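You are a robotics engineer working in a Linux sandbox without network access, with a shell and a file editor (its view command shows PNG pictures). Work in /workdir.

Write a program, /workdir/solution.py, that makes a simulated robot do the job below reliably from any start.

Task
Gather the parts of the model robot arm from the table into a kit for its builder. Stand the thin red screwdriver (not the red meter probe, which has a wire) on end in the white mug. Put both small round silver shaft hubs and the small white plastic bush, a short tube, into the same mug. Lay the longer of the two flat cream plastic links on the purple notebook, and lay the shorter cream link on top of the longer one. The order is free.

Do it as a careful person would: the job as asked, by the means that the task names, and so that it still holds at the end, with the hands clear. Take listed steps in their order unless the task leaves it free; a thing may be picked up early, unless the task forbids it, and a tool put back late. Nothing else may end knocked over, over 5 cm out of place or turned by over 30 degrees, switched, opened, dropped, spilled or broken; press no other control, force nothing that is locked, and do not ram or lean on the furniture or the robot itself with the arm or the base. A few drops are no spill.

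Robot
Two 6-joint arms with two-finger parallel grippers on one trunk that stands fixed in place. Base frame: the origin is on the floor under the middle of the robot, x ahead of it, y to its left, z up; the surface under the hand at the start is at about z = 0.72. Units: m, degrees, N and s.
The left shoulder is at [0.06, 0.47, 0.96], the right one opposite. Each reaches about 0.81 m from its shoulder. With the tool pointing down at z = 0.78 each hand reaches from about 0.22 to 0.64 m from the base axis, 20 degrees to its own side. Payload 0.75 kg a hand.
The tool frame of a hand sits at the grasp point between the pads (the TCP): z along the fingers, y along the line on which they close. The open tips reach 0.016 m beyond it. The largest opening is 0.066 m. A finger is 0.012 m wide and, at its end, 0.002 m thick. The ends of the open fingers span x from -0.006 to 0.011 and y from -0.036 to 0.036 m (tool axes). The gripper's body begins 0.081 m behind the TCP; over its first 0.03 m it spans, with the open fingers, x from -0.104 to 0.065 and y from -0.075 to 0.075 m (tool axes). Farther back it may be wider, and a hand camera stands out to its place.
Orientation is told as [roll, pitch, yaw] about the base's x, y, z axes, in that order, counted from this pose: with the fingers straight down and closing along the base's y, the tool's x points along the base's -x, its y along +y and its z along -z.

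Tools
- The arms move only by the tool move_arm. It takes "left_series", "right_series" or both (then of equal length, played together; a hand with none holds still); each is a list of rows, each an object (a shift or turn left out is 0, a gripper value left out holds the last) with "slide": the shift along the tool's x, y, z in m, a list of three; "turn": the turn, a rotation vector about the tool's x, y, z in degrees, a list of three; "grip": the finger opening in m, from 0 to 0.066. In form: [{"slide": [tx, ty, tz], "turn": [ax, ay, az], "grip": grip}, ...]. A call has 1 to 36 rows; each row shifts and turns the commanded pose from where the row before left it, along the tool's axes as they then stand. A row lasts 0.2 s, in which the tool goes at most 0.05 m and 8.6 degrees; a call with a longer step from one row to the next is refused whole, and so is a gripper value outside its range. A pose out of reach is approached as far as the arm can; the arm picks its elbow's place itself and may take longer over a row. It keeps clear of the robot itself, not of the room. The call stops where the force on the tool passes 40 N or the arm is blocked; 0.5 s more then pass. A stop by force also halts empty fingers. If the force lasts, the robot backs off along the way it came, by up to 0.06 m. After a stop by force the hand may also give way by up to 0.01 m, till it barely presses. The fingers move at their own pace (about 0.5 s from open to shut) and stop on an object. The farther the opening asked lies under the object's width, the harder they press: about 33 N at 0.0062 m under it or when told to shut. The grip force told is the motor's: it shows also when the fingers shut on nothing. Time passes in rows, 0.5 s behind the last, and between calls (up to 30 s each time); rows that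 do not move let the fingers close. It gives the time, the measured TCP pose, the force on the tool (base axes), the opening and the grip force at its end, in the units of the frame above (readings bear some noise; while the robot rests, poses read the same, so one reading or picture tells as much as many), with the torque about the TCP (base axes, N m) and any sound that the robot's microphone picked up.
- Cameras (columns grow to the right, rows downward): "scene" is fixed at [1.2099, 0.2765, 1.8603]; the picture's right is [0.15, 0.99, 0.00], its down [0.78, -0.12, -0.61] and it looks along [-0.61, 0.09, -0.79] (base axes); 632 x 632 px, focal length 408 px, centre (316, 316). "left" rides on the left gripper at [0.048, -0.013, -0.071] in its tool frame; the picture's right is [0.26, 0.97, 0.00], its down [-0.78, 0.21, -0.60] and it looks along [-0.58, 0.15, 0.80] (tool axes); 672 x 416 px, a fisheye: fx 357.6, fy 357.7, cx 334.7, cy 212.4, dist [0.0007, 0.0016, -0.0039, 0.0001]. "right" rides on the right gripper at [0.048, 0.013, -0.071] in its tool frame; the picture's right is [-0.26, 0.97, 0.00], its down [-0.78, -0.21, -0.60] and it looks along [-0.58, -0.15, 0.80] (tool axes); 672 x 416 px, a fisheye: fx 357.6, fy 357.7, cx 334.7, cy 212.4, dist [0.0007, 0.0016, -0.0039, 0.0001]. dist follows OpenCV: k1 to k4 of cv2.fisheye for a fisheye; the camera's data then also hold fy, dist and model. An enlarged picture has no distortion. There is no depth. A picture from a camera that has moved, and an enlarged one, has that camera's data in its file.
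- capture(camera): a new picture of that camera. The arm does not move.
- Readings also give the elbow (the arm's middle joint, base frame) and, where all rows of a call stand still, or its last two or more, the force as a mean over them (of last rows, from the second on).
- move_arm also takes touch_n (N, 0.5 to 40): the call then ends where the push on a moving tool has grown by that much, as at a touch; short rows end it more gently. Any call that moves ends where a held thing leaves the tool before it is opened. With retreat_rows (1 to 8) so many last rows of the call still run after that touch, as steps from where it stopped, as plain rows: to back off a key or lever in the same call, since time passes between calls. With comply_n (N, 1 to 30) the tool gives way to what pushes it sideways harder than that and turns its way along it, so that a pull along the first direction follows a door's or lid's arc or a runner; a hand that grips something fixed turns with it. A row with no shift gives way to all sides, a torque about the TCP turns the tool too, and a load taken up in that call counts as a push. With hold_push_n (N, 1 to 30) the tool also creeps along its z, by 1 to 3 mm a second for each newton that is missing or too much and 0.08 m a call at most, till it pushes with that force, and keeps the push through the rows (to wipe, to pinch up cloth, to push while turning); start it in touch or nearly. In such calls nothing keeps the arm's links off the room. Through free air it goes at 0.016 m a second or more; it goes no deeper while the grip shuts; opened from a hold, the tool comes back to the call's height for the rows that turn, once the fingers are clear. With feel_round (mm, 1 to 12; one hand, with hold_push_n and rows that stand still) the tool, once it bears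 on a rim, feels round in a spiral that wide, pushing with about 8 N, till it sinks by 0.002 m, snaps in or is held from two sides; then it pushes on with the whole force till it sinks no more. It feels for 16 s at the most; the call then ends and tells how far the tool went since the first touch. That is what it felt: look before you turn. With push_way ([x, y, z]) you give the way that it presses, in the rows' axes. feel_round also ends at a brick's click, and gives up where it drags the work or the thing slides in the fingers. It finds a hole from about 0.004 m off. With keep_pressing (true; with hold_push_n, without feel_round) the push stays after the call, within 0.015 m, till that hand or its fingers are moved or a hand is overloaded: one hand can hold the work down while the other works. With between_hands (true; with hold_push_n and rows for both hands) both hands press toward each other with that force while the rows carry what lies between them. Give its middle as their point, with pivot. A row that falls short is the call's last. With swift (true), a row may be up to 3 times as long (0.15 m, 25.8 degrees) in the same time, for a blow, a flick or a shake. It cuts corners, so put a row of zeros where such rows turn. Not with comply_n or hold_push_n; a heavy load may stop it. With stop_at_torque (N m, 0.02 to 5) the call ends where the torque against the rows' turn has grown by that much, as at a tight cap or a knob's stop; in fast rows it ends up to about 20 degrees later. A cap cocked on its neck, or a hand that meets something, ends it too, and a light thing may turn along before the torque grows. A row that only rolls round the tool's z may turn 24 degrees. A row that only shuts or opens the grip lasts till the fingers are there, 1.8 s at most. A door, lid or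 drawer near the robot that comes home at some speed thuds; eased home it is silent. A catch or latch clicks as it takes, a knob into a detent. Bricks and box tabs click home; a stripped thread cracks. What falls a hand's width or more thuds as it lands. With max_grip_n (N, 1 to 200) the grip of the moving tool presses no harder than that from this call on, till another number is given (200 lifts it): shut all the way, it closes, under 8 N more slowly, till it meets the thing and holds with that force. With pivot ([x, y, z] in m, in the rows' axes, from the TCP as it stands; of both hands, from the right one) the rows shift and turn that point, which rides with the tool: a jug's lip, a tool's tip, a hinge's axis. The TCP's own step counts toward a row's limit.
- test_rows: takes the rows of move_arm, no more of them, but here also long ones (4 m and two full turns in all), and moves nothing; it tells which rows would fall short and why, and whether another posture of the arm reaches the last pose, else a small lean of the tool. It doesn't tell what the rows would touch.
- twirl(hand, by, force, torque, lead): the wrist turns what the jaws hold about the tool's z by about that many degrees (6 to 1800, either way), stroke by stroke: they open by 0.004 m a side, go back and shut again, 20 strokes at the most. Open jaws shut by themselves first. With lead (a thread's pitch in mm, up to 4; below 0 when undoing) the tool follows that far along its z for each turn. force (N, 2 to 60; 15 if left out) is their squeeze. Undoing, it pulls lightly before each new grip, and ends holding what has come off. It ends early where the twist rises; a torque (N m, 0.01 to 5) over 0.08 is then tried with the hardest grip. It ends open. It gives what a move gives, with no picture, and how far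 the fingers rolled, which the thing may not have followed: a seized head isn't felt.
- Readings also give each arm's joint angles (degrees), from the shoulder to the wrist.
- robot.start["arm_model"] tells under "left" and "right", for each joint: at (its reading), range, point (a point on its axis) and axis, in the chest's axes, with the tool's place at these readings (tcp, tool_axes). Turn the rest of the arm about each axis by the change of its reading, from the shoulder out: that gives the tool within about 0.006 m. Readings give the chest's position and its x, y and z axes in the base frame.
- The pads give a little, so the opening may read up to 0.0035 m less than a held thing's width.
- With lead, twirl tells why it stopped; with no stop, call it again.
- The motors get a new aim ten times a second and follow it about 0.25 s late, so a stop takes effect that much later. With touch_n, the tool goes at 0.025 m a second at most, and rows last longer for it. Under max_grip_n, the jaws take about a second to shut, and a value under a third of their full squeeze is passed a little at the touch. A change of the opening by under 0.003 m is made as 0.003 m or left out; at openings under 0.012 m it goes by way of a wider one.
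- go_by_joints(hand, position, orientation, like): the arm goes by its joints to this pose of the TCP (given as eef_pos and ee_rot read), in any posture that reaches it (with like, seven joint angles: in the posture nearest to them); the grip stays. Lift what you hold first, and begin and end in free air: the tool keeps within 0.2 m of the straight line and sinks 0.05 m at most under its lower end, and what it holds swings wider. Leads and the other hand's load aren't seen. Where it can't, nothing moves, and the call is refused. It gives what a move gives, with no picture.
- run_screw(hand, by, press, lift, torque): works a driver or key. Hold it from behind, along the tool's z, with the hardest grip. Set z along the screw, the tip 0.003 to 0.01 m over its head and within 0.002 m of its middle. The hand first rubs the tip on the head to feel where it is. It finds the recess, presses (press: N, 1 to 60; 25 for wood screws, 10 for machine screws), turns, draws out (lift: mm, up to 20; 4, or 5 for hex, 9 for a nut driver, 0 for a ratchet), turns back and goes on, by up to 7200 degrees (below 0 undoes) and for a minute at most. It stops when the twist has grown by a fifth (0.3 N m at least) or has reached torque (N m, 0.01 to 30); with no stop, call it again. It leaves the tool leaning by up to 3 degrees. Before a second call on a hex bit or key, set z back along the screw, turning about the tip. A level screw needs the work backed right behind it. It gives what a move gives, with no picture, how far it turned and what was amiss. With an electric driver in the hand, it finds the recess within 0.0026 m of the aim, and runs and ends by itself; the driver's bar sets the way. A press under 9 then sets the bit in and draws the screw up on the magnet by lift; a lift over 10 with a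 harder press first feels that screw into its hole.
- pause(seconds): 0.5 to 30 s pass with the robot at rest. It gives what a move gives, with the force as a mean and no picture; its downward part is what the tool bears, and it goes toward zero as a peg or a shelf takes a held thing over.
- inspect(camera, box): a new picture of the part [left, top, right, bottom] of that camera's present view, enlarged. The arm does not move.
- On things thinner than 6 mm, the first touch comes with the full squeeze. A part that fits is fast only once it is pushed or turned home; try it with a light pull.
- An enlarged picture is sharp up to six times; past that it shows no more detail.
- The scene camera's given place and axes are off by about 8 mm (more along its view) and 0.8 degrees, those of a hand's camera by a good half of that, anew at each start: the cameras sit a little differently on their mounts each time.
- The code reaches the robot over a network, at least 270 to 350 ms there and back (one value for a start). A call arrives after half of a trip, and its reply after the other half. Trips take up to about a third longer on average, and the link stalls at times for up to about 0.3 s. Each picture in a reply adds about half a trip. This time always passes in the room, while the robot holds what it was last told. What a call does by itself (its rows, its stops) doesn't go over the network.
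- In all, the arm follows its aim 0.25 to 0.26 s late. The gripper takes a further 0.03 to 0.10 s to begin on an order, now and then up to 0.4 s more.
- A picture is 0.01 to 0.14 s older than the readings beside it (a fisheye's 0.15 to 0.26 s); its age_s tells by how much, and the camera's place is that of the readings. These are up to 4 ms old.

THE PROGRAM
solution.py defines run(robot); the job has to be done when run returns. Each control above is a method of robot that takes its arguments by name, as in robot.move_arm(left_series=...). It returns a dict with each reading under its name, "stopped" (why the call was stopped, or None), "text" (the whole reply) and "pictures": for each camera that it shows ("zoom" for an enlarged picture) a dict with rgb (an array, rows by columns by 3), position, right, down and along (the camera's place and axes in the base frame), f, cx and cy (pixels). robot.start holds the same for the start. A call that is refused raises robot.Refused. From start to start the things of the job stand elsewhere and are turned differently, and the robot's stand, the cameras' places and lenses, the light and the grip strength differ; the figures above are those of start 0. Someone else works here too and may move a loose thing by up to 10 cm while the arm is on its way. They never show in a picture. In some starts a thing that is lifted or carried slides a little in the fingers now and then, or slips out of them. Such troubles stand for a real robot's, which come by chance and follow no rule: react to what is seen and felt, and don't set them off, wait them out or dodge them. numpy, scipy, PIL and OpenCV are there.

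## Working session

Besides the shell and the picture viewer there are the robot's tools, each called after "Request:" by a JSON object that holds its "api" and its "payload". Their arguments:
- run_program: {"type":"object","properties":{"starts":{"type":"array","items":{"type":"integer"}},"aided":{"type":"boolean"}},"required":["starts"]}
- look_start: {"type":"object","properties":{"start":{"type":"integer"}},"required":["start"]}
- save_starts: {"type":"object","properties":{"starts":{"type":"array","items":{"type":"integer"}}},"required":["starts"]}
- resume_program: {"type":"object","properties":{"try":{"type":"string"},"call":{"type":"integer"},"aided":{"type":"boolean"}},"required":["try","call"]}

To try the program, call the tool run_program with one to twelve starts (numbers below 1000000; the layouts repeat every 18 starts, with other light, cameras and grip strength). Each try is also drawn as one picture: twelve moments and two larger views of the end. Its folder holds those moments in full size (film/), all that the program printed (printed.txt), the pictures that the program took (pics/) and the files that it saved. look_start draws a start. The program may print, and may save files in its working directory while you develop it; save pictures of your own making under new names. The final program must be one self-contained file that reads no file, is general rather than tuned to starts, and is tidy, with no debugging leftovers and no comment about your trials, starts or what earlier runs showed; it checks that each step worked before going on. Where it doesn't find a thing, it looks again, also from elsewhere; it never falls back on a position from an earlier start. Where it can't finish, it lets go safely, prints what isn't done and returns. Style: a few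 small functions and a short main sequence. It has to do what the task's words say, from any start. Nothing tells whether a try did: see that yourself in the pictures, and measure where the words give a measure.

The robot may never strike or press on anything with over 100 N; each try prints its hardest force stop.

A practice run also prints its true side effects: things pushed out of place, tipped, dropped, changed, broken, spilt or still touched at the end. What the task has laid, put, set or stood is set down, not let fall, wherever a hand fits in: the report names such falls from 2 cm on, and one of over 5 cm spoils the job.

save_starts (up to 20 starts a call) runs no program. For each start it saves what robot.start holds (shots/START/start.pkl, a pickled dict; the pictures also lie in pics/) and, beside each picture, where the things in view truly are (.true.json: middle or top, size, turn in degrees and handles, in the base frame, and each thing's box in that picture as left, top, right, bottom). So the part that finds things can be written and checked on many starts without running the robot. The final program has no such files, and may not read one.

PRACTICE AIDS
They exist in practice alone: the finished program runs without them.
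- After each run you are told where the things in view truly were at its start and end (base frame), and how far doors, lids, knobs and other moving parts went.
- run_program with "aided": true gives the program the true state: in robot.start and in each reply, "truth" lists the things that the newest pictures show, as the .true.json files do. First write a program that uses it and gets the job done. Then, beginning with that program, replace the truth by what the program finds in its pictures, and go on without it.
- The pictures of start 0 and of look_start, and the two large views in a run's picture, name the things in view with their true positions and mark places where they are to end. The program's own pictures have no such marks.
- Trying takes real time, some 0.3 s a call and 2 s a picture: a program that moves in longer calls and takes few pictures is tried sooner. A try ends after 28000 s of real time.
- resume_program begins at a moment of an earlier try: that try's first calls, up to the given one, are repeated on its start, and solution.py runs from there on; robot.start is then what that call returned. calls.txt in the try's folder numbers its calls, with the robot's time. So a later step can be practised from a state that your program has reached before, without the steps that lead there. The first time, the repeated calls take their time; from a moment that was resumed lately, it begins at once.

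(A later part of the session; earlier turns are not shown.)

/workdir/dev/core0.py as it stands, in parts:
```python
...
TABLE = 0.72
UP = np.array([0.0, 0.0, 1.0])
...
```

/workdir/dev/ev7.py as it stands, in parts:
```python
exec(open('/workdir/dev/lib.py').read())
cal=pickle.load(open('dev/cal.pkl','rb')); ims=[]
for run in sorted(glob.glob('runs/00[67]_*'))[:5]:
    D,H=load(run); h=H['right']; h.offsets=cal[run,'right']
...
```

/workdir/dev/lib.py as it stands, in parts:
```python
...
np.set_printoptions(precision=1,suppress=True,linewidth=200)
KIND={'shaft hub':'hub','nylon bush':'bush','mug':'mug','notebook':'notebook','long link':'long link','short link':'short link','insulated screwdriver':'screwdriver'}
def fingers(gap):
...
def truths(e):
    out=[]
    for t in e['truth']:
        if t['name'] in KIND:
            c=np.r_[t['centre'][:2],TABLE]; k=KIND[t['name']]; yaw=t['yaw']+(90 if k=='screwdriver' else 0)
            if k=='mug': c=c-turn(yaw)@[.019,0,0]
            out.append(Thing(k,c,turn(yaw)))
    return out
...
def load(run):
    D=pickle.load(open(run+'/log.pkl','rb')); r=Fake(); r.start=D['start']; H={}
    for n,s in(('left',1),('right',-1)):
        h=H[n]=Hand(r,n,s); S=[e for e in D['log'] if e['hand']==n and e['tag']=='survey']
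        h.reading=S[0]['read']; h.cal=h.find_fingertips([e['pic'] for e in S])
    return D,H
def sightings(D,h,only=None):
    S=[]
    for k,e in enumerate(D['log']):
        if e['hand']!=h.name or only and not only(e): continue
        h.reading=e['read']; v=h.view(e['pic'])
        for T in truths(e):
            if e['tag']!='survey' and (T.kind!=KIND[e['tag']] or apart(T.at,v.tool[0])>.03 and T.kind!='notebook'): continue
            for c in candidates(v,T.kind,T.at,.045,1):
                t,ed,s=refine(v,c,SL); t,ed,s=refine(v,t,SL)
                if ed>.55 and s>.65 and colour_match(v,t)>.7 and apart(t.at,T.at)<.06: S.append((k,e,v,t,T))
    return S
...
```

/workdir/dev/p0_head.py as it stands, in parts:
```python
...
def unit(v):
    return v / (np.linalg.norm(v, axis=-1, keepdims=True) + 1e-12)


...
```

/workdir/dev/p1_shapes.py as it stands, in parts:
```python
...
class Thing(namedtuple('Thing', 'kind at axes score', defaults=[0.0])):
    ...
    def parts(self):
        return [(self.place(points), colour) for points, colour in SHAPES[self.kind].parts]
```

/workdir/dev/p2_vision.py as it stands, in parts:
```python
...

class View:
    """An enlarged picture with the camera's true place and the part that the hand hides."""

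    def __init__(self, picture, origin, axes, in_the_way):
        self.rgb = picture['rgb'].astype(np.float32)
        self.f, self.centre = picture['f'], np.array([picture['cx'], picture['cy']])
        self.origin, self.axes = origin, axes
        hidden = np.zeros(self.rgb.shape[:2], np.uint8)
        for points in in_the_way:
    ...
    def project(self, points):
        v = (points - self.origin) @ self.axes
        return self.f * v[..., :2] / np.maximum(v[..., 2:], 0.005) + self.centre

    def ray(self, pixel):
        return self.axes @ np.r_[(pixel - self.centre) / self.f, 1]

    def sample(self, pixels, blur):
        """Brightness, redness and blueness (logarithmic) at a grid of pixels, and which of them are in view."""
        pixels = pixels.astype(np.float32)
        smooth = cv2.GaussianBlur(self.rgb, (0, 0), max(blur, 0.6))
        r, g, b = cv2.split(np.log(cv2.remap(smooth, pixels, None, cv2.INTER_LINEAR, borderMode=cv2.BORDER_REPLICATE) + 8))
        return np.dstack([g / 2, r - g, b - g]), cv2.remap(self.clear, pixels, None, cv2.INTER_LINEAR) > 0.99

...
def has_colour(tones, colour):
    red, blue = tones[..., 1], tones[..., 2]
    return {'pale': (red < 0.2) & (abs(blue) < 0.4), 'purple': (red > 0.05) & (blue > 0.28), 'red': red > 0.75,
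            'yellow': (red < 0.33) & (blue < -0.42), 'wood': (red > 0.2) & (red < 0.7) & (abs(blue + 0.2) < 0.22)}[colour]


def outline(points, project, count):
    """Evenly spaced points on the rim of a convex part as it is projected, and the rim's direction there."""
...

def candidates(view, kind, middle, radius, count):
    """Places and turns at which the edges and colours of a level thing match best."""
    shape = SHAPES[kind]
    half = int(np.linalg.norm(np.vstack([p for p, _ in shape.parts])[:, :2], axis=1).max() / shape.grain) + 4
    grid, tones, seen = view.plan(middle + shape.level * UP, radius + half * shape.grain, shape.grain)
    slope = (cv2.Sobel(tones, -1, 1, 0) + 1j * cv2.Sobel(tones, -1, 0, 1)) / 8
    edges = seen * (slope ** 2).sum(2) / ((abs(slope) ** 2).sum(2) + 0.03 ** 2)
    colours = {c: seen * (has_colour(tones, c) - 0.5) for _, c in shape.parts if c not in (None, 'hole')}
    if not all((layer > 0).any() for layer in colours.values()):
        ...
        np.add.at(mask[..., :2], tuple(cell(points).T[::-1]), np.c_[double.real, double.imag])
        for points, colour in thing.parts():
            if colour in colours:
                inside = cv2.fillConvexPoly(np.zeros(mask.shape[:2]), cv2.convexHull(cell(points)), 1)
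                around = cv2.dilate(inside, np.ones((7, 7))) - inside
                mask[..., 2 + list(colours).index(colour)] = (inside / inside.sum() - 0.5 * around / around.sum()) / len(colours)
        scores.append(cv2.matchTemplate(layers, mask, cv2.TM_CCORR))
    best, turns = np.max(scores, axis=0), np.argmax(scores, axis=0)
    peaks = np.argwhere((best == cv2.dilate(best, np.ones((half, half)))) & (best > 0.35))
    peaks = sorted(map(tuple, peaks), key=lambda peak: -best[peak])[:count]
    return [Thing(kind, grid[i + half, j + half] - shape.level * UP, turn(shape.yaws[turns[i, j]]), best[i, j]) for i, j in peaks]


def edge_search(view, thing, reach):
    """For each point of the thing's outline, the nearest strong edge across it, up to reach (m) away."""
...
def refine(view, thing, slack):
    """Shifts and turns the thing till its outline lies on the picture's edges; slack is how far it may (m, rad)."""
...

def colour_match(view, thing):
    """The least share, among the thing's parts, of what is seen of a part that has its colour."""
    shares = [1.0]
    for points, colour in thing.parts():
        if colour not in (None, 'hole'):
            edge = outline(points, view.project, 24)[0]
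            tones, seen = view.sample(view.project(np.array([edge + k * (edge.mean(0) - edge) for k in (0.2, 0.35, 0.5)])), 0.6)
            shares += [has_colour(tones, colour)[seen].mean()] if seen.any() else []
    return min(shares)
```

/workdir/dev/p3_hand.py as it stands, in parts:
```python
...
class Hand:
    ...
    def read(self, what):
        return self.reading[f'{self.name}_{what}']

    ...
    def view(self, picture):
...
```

```bash
cd /workdir; python - <<'E'
s=open('dev/p2_vision.py').read()
a=s.index('def colour_match')
s=s[:a]+'''def colour_match(view, thing):
    """The least share of a part that has its colour, and the greatest share of a part's surroundings that has it too."""
    inside, around = [1.0], [0.0]
    for points, colour in thing.parts():
        if colour not in (None, 'hole'):
            edge, along = outline(points, view.project, 32)
            within = [edge + k * (edge.mean(0) - edge) for k in (0.2, 0.35, 0.5)]
            beyond = [edge + k * unit(np.cross(edge - view.origin, along)) for k in (0.002, 0.004)]
            for spots, shares in ((within, inside), (beyond, around)):
                tones, seen = view.sample(view.project(np.array(spots)), 0.6)
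                shares += [has_colour(tones, colour)[seen].mean()] if seen.any() else []
    return min(inside), max(around)


def covers(thing, point, margin=0.0):
    """Whether a point lies over a thing."""
    hulls = (cv2.convexHull(points[:, :2].astype(np.float32) * 1000) for points, _ in thing.parts())
    return any(cv2.pointPolygonTest(hull, tuple(point[:2] * 1000), True) > -1000 * margin for hull in hulls)


def recognise(view, kinds, middle, radius, least_seen=0.7):
    """The things of these kinds within radius of middle, best first; of two at one place only the better stays."""
    fits = []
    for kind in kinds:
        for guess in candidates(view, kind, middle, radius):
            thing, edges, seen = refine(view, guess, LYING)
            inside, around = colour_match(view, thing)
            score = (edges + min(guess.score / max(seen, 0.5) / 1.4, 1)) / 2 * inside * (1 - around / 2)
            if seen >= least_seen and score > LEAST and abs(thing.at[2] - middle[2]) < 0.04:
                fits.append(thing._replace(score=score))
                DEBUG[score]=(guess.score,edges,seen,inside,around,1e3*(thing.at[2] - middle[2]))
    things = []
    for thing in sorted(fits, key=lambda t: -t.score):
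        if not any((covers(t, thing.at) or covers(thing, t.at)) and (t.kind == 'notebook') == (thing.kind == 'notebook') for t in things):
            things.append(thing)
    return things

'''
s=s.replace("def candidates(view, kind, middle, radius, count):","def candidates(view, kind, middle, radius):").replace("(best > 0.35)","(best > 0.55)").replace("[:count]","[:5]")
s=s.replace("class View:","LYING = np.array([0.01, 0.01, 0.01, 0.02, 0.02, 0.2])\nLEAST=.4;DEBUG={}\n\n\nclass View:")
open('dev/p2_vision.py','w').write(s)
s=open('dev/lib.py').read().replace("T.at,.045,1)","T.at,.045)[:1]").replace("colour_match(v,t)>","colour_match(v,t)[0]>"); open('dev/lib.py','w').write(s)
E
cat > dev/ev8.py <<'E'
exec(open('/workdir/dev/lib.py').read())
cal=pickle.load(open('dev/cal.pkl','rb')); R=[]; t0=time.time(); nv=0
for run in sorted(glob.glob('runs/00[67]_*')):
    D,H=load(run)
    for k,e in enumerate(D['log']):
        if (e['tag']!='survey')!=(sys.argv[2]=='close'): continue
        h=H[e['hand']]; h.reading=e['read']; h.offsets=cal[run,e['hand']]; vt=h.view(e['pic']); h.offsets=h.offsets*int(sys.argv[1]); v=h.view(e['pic']); nv+=1
        r=v.ray(np.array([336,336])); mid=v.origin+r*(TABLE-v.origin[2])/r[2]
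        Ts=truths(e); hit=set()
        for t in recognise(v,SHAPES,mid,.2 if e['tag'] in('survey','notebook') else .1,float(sys.argv[3])):
            lv=SHAPES[t.kind].level*UP
            d=[np.linalg.norm(v.project(t.at+lv)-vt.project(T.at+lv))/v.f*np.linalg.norm(t.at-v.origin)+9*(T.kind!=t.kind) for T in Ts]; ok=bool(d) and min(d)<.012
            if ok: hit.add(int(np.argmin(d)))
            R.append((t.kind,ok,t.score,run[-2:],k,*DEBUG[t.score]))
        for i,T in enumerate(Ts):
            s=edge_search(vt,T,.001)[4].mean()
            if i not in hit and s>.8: print('missed',run[-2:],k,T.kind,round(s,2),end='; ')
print('time per view',(time.time()-t0)/nv)
for kind in SHAPES:
    print(kind)
    T=sorted([r for r in R if r[0]==kind and r[1]],key=lambda r:r[2]); F=sorted([r for r in R if r[0]==kind and not r[1]],key=lambda r:-r[2])
    f=lambda r:'%.2f@%s:%d(%.2f e%.2f s%.2f c%.2f a%.2f z%.0f)'%r[2:]
    print('  T',len(T),'med %.2f'%(np.median([r[2] for r in T])),*map(f,T[:4])); print('  F',len(F),*map(f,F[:4]))
E
python dev/ev8.py 0 survey .7 > /tmp/a & python dev/ev8.py 1 close .5 > /tmp/b; wait; cat /tmp/a /tmp/b
```

```text
missed 22 2 mug 0.87; missed 22 3 bush 1.0; missed 19 1 bush 1.0; missed 20 2 hub 1.0; missed 20 5 hub 1.0; missed 23 2 hub 1.0; missed 23 2 bush 1.0; missed 23 3 hub 1.0; missed 24 1 bush 1.0; time per view 2.052514085173607
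hub
  T 42 med 0.45 0.40@23:0(1.38 e0.63 s1.00 c1.00 a1.00 z11) 0.40@24:5(0.97 e0.93 s1.00 c1.00 a1.00 z-11) 0.41@23:4(1.46 e0.63 s1.00 c1.00 a1.00 z6) 0.41@24:18(1.18 e0.72 s0.93 c1.00 a1.00 z3)
  F 0
bush
  T 15 med 0.49 0.44@20:4(1.07 e1.00 s1.00 c1.00 a1.00 z22) 0.47@21:3(1.24 e1.00 s1.00 c1.00 a1.00 z3) 0.47@25:4(1.24 e1.00 s1.00 c1.00 a1.00 z14) 0.47@20:2(1.25 e1.00 s1.00 c1.00 a1.00 z2)
  F 2 0.41@23:18(0.79 e0.71 s0.74 c0.95 a0.83 z-15) 0.40@24:15(0.85 e0.79 s0.74 c1.00 a1.00 z14)
mug
  T 12 med 0.45 0.41@22:0(1.21 e0.78 s1.00 c1.00 a1.00 z4) 0.45@24:1(1.37 e0.80 s1.00 c1.00 a1.00 z-1) 0.45@20:3(0.88 e0.69 s0.71 c1.00 a0.87 z11) 0.45@21:0(1.29 e0.82 s1.00 c1.00 a0.97 z1)
  F 0
notebook
  T 8 med 0.49 0.48@19:5(1.50 e0.99 s0.96 c0.96 a1.00 z0) 0.48@21:2(1.40 e0.92 s0.78 c1.00 a1.00 z-1) 0.49@24:4(1.28 e0.94 s0.87 c1.00 a1.00 z-15) 0.49@24:5(1.31 e0.97 s0.86 c1.00 a1.00 z-12)
  F 0
long link
  T 19 med 0.48 0.42@19:18(0.87 e0.96 s0.86 c1.00 a1.00 z3) 0.43@21:17(1.45 e0.72 s1.00 c1.00 a1.00 z-11) 0.46@21:15(1.18 e0.99 s0.98 c1.00 a1.00 z-0) 0.46@25:17(1.05 e0.87 s0.77 c1.00 a1.00 z-11)
  F 0
short link
  T 18 med 0.48 0.41@23:4(1.02 e0.70 s0.76 c1.00 a1.00 z-34) 0.46@20:18(0.93 e0.91 s0.71 c1.00 a1.00 z-4) 0.47@24:19(1.33 e0.91 s1.00 c1.00 a1.00 z18) 0.47@19:18(1.41 e0.89 s1.00 c0.99 a1.00 z-15)
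  F 0
screwdriver
  T 20 med 0.49 0.43@24:14(1.37 e0.97 s1.00 c0.88 a1.00 z-4) 0.43@24:15(1.29 e0.88 s1.00 c0.96 a1.00 z-13) 0.47@23:13(1.20 e0.91 s0.82 c0.98 a1.00 z-5) 0.47@20:17(1.08 e0.87 s0.70 c1.00 a1.00 z25)
  F 0
missed 22 21 short link 1.0; missed 19 11 bush 1.0; missed 20 11 bush 1.0; missed 20 12 bush 1.0; missed 20 13 hub 1.0; missed 23 12 hub 0.89; missed 24 6 bush 1.0; missed 24 22 hub 1.0; missed 25 8 hub 1.0; missed 25 21 short link 0.87; time per view 0.9931378056926112
hub
  T 28 med 0.49 0.40@25:9(0.84 e1.00 s1.00 c0.94 a0.92 z-9) 0.44@24:10(1.07 e1.00 s1.00 c1.00 a1.00 z1) 0.45@23:12(1.37 e0.81 s1.00 c1.00 a1.00 z3) 0.46@22:12(1.21 e0.96 s1.00 c1.00 a1.00 z-0)
  F 1 0.43@25:8(1.00 e1.00 s1.00 c0.95 a0.94 z2)
bush
  T 11 med 0.47 0.43@24:7(0.86 e1.00 s0.84 c1.00 a1.00 z3) 0.45@21:11(1.28 e0.89 s1.00 c1.00 a1.00 z-2) 0.46@22:10(1.19 e1.00 s1.00 c1.00 a1.00 z2) 0.47@24:12(1.21 e1.00 s1.00 c1.00 a1.00 z2)
  F 4 0.44@23:12(0.64 e0.82 s0.58 c0.81 a0.64 z-35) 0.42@22:6(0.74 e0.92 s0.68 c1.00 a1.00 z-3) 0.42@23:11(0.82 e0.75 s0.63 c1.00 a1.00 z-3) 0.40@24:11(0.75 e0.64 s0.58 c0.96 a0.93 z-1)
mug
  T 14 med 0.48 0.44@24:7(0.91 e0.83 s0.70 c1.00 a1.00 z4) 0.44@24:6(1.33 e0.76 s0.95 c1.00 a1.00 z4) 0.45@22:4(1.31 e0.80 s0.93 c1.00 a1.00 z2) 0.46@25:7(0.84 e0.94 s0.66 c1.00 a1.00 z-3)
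  F 0
notebook
  T 5 med 0.50 0.49@19:12(1.35 e1.00 s0.78 c0.95 a0.98 z-1) 0.50@24:13(1.18 e0.98 s0.66 c1.00 a1.00 z0) 0.50@21:12(1.22 e0.98 s0.71 c1.00 a1.00 z-0) 0.50@22:12(1.17 e1.00 s0.71 c1.00 a1.00 z-1)
  F 1 0.55@25:12(0.87 e0.56 s0.58 c1.00 a0.59 z-6)
long link
  T 14 med 0.49 0.46@23:21(0.95 e1.00 s0.79 c0.98 a1.00 z0) 0.47@23:22(0.98 e1.00 s0.77 c0.99 a1.00 z0) 0.49@25:21(1.13 e0.96 s0.70 c1.00 a1.00 z0) 0.49@24:22(1.21 e0.96 s0.77 c1.00 a1.00 z0)
  F 0
short link
  T 10 med 0.48 0.44@20:25(1.08 e0.98 s1.00 c1.00 a1.00 z0) 0.44@24:24(1.15 e0.88 s0.95 c1.00 a1.00 z-2) 0.44@20:24(1.13 e0.96 s1.00 c1.00 a1.00 z0) 0.46@22:22(1.04 e0.86 s0.79 c1.00 a0.98 z-3)
  F 4 0.48@19:24(1.05 e0.92 s0.68 c1.00 a1.00 z-1) 0.46@22:21(1.26 e0.93 s1.00 c1.00 a1.00 z-2) 0.43@20:24(0.61 e0.66 s0.68 c0.91 a0.55 z-33) 0.41@24:24(0.67 e0.90 s0.64 c1.00 a1.00 z-2)
screwdriver
  T 14 med 0.50 0.48@22:17(1.23 e0.92 s0.90 c1.00 a1.00 z-1) 0.48@22:18(1.26 e0.93 s0.90 c1.00 a1.00 z-2) 0.49@21:20(1.27 e0.97 s0.93 c1.00 a1.00 z-0) 0.49@23:19(1.30 e0.97 s0.87 c1.00 a1.00 z-0)
  F 0
```

```bash
cd /workdir; sed -i 's/np.cross(edge - view.origin, along)/np.cross(along, edge - view.origin)/' dev/p2_vision.py; python dev/ev8.py 0 survey .7 > /tmp/a & python dev/ev8.py 1 close .5 > /tmp/b; wait; cat /tmp/a /tmp/b
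```

```text
missed 22 3 bush 1.0; missed 19 1 bush 1.0; missed 20 2 hub 1.0; missed 20 5 hub 1.0; missed 23 2 bush 1.0; time per view 2.163755786418915
hub
  T 44 med 0.89 0.43@24:5(0.97 e0.93 s1.00 c1.00 a0.94 z-11) 0.45@23:18(0.93 e1.00 s1.00 c1.00 a0.92 z-8) 0.77@20:19(1.37 e0.78 s1.00 c1.00 a0.25 z-3) 0.79@25:18(1.55 e0.67 s1.00 c1.00 a0.11 z4)
  F 1 0.47@22:3(0.78 e0.48 s0.85 c1.00 a0.36 z36)
bush
  T 16 med 0.96 0.46@24:1(0.81 e0.89 s1.00 c1.00 a0.75 z-3) 0.88@20:4(1.07 e1.00 s1.00 c1.00 a0.00 z22) 0.94@25:5(1.33 e1.00 s1.00 c1.00 a0.08 z4) 0.94@21:3(1.24 e1.00 s1.00 c1.00 a0.00 z3)
  F 41 0.62@23:18(0.79 e0.71 s0.74 c0.95 a0.26 z-15) 0.58@22:3(0.99 e0.43 s0.74 c0.96 a0.26 z13) 0.57@24:1(1.04 e0.53 s1.00 c1.00 a0.22 z-19) 0.51@23:2(0.87 e0.58 s1.00 c0.96 a0.22 z-19)
mug
  T 14 med 0.78 0.52@19:0(0.63 e0.75 s0.74 c1.00 a0.48 z-1) 0.67@22:1(1.19 e0.85 s0.89 c1.00 a0.52 z-0) 0.69@22:2(0.93 e0.66 s0.93 c1.00 a0.00 z-6) 0.69@20:3(0.88 e0.69 s0.71 c1.00 a0.24 z11)
  F 0
notebook
  T 8 med 0.99 0.95@19:5(1.50 e0.99 s0.96 c0.96 a0.00 z0) 0.96@21:2(1.40 e0.92 s0.78 c1.00 a0.00 z-1) 0.97@24:4(1.28 e0.94 s0.87 c1.00 a0.00 z-15) 0.99@24:5(1.31 e0.97 s0.86 c1.00 a0.00 z-12)
  F 0
long link
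  T 19 med 0.95 0.52@19:18(0.87 e0.96 s0.86 c1.00 a0.76 z3) 0.71@23:15(0.97 e1.00 s0.77 c1.00 a0.50 z-3) 0.77@21:15(1.18 e0.99 s0.98 c1.00 a0.33 z-0) 0.86@21:17(1.45 e0.72 s1.00 c1.00 a0.00 z-11)
  F 1 0.41@23:3(0.72 e0.45 s0.81 c0.98 a0.46 z10)
short link
  T 18 med 0.97 0.80@23:4(1.02 e0.70 s0.76 c1.00 a0.06 z-34) 0.85@19:17(1.20 e0.95 s0.85 c1.00 a0.26 z-19) 0.87@20:18(0.93 e0.91 s0.71 c1.00 a0.10 z-4) 0.88@23:18(1.39 e0.99 s1.00 c0.99 a0.20 z-4)
  F 1 0.41@25:2(0.63 e0.34 s0.74 c1.00 a0.30 z-16)
screwdriver
  T 20 med 0.97 0.85@24:14(1.37 e0.97 s1.00 c0.88 a0.00 z-4) 0.86@24:15(1.29 e0.88 s1.00 c0.96 a0.00 z-13) 0.89@23:13(1.20 e0.91 s0.82 c0.98 a0.09 z-5) 0.94@20:17(1.08 e0.87 s0.70 c1.00 a0.00 z25)
  F 0
missed 22 21 short link 1.0; missed 24 6 bush 1.0; missed 24 22 hub 1.0; missed 24 24 short link 0.95; missed 25 8 hub 1.0; missed 25 21 short link 0.87; time per view 0.9856392593793971
hub
  T 30 med 0.96 0.48@20:13(1.04 e0.78 s1.00 c1.00 a0.75 z-1) 0.49@25:9(0.84 e1.00 s1.00 c0.94 a0.70 z-9) 0.62@24:10(1.07 e1.00 s1.00 c1.00 a0.59 z1) 0.68@24:11(1.16 e1.00 s1.00 c1.00 a0.52 z2)
  F 4 0.54@25:8(1.00 e1.00 s1.00 c0.95 a0.66 z2) 0.46@22:12(0.57 e0.31 s0.59 c1.00 a0.17 z6) 0.44@24:6(0.93 e0.37 s1.00 c1.00 a0.30 z21) 0.40@21:7(0.64 e0.42 s0.89 c0.96 a0.19 z2)
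bush
  T 14 med 0.90 0.44@20:12(0.96 e0.53 s1.00 c0.96 a0.47 z-0) 0.58@20:11(0.99 e0.74 s1.00 c1.00 a0.41 z-4) 0.65@21:7(0.93 e0.82 s0.58 c0.81 a0.22 z15) 0.66@24:7(0.86 e1.00 s0.84 c1.00 a0.48 z3)
  F 31 0.64@24:11(0.75 e0.64 s0.58 c0.96 a0.30 z-1) 0.61@23:12(0.64 e0.82 s0.58 c0.81 a0.12 z-35) 0.57@22:6(0.74 e0.92 s0.68 c1.00 a0.65 z-3) 0.55@23:11(0.82 e0.75 s0.63 c1.00 a0.68 z-3)
mug
  T 14 med 0.85 0.78@20:7(0.96 e0.92 s0.67 c1.00 a0.37 z2) 0.79@21:6(1.20 e0.86 s0.84 c1.00 a0.30 z2) 0.80@20:6(1.17 e0.92 s0.80 c1.00 a0.33 z4) 0.80@24:7(0.91 e0.83 s0.70 c1.00 a0.18 z4)
  F 0
notebook
  T 5 med 0.99 0.95@19:12(1.35 e1.00 s0.78 c0.95 a0.00 z-1) 0.98@23:12(1.21 e0.97 s0.75 c1.00 a0.00 z-3) 0.99@24:13(1.18 e0.98 s0.66 c1.00 a0.00 z0) 0.99@21:12(1.22 e0.98 s0.71 c1.00 a0.00 z-0)
  F 1 0.78@25:12(0.87 e0.56 s0.58 c1.00 a0.00 z-6)
long link
  T 14 med 0.93 0.77@23:21(0.95 e1.00 s0.79 c0.98 a0.30 z0) 0.80@22:19(1.02 e0.97 s0.73 c1.00 a0.37 z0) 0.82@23:22(0.98 e1.00 s0.77 c0.99 a0.27 z0) 0.85@21:22(1.15 e1.00 s0.76 c0.99 a0.28 z-0)
  F 3 0.76@24:24(0.95 e0.82 s0.72 c0.99 a0.26 z-15) 0.46@23:7(0.59 e0.48 s0.60 c1.00 a0.44 z-8) 0.41@23:6(0.56 e0.39 s0.57 c1.00 a0.50 z5)
short link
  T 9 med 0.86 0.77@20:25(1.08 e0.98 s1.00 c1.00 a0.24 z0) 0.78@20:24(1.13 e0.96 s1.00 c1.00 a0.23 z0) 0.84@25:24(1.05 e1.00 s0.76 c1.00 a0.30 z0) 0.85@22:22(1.04 e0.86 s0.79 c1.00 a0.11 z-3)
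  F 7 0.96@19:24(1.05 e0.92 s0.68 c1.00 a0.00 z-1) 0.92@22:21(1.26 e0.93 s1.00 c1.00 a0.00 z-2) 0.78@24:24(0.67 e0.90 s0.64 c1.00 a0.11 z-2) 0.59@20:24(0.61 e0.66 s0.68 c0.91 a0.02 z-33)
screwdriver
  T 14 med 0.99 0.95@22:17(1.23 e0.92 s0.90 c1.00 a0.00 z-1) 0.97@22:18(1.26 e0.93 s0.90 c1.00 a0.00 z-2) 0.97@21:20(1.27 e0.97 s0.93 c1.00 a0.00 z-0) 0.98@23:19(1.30 e0.97 s0.87 c1.00 a0.00 z-0)
  F 0
```

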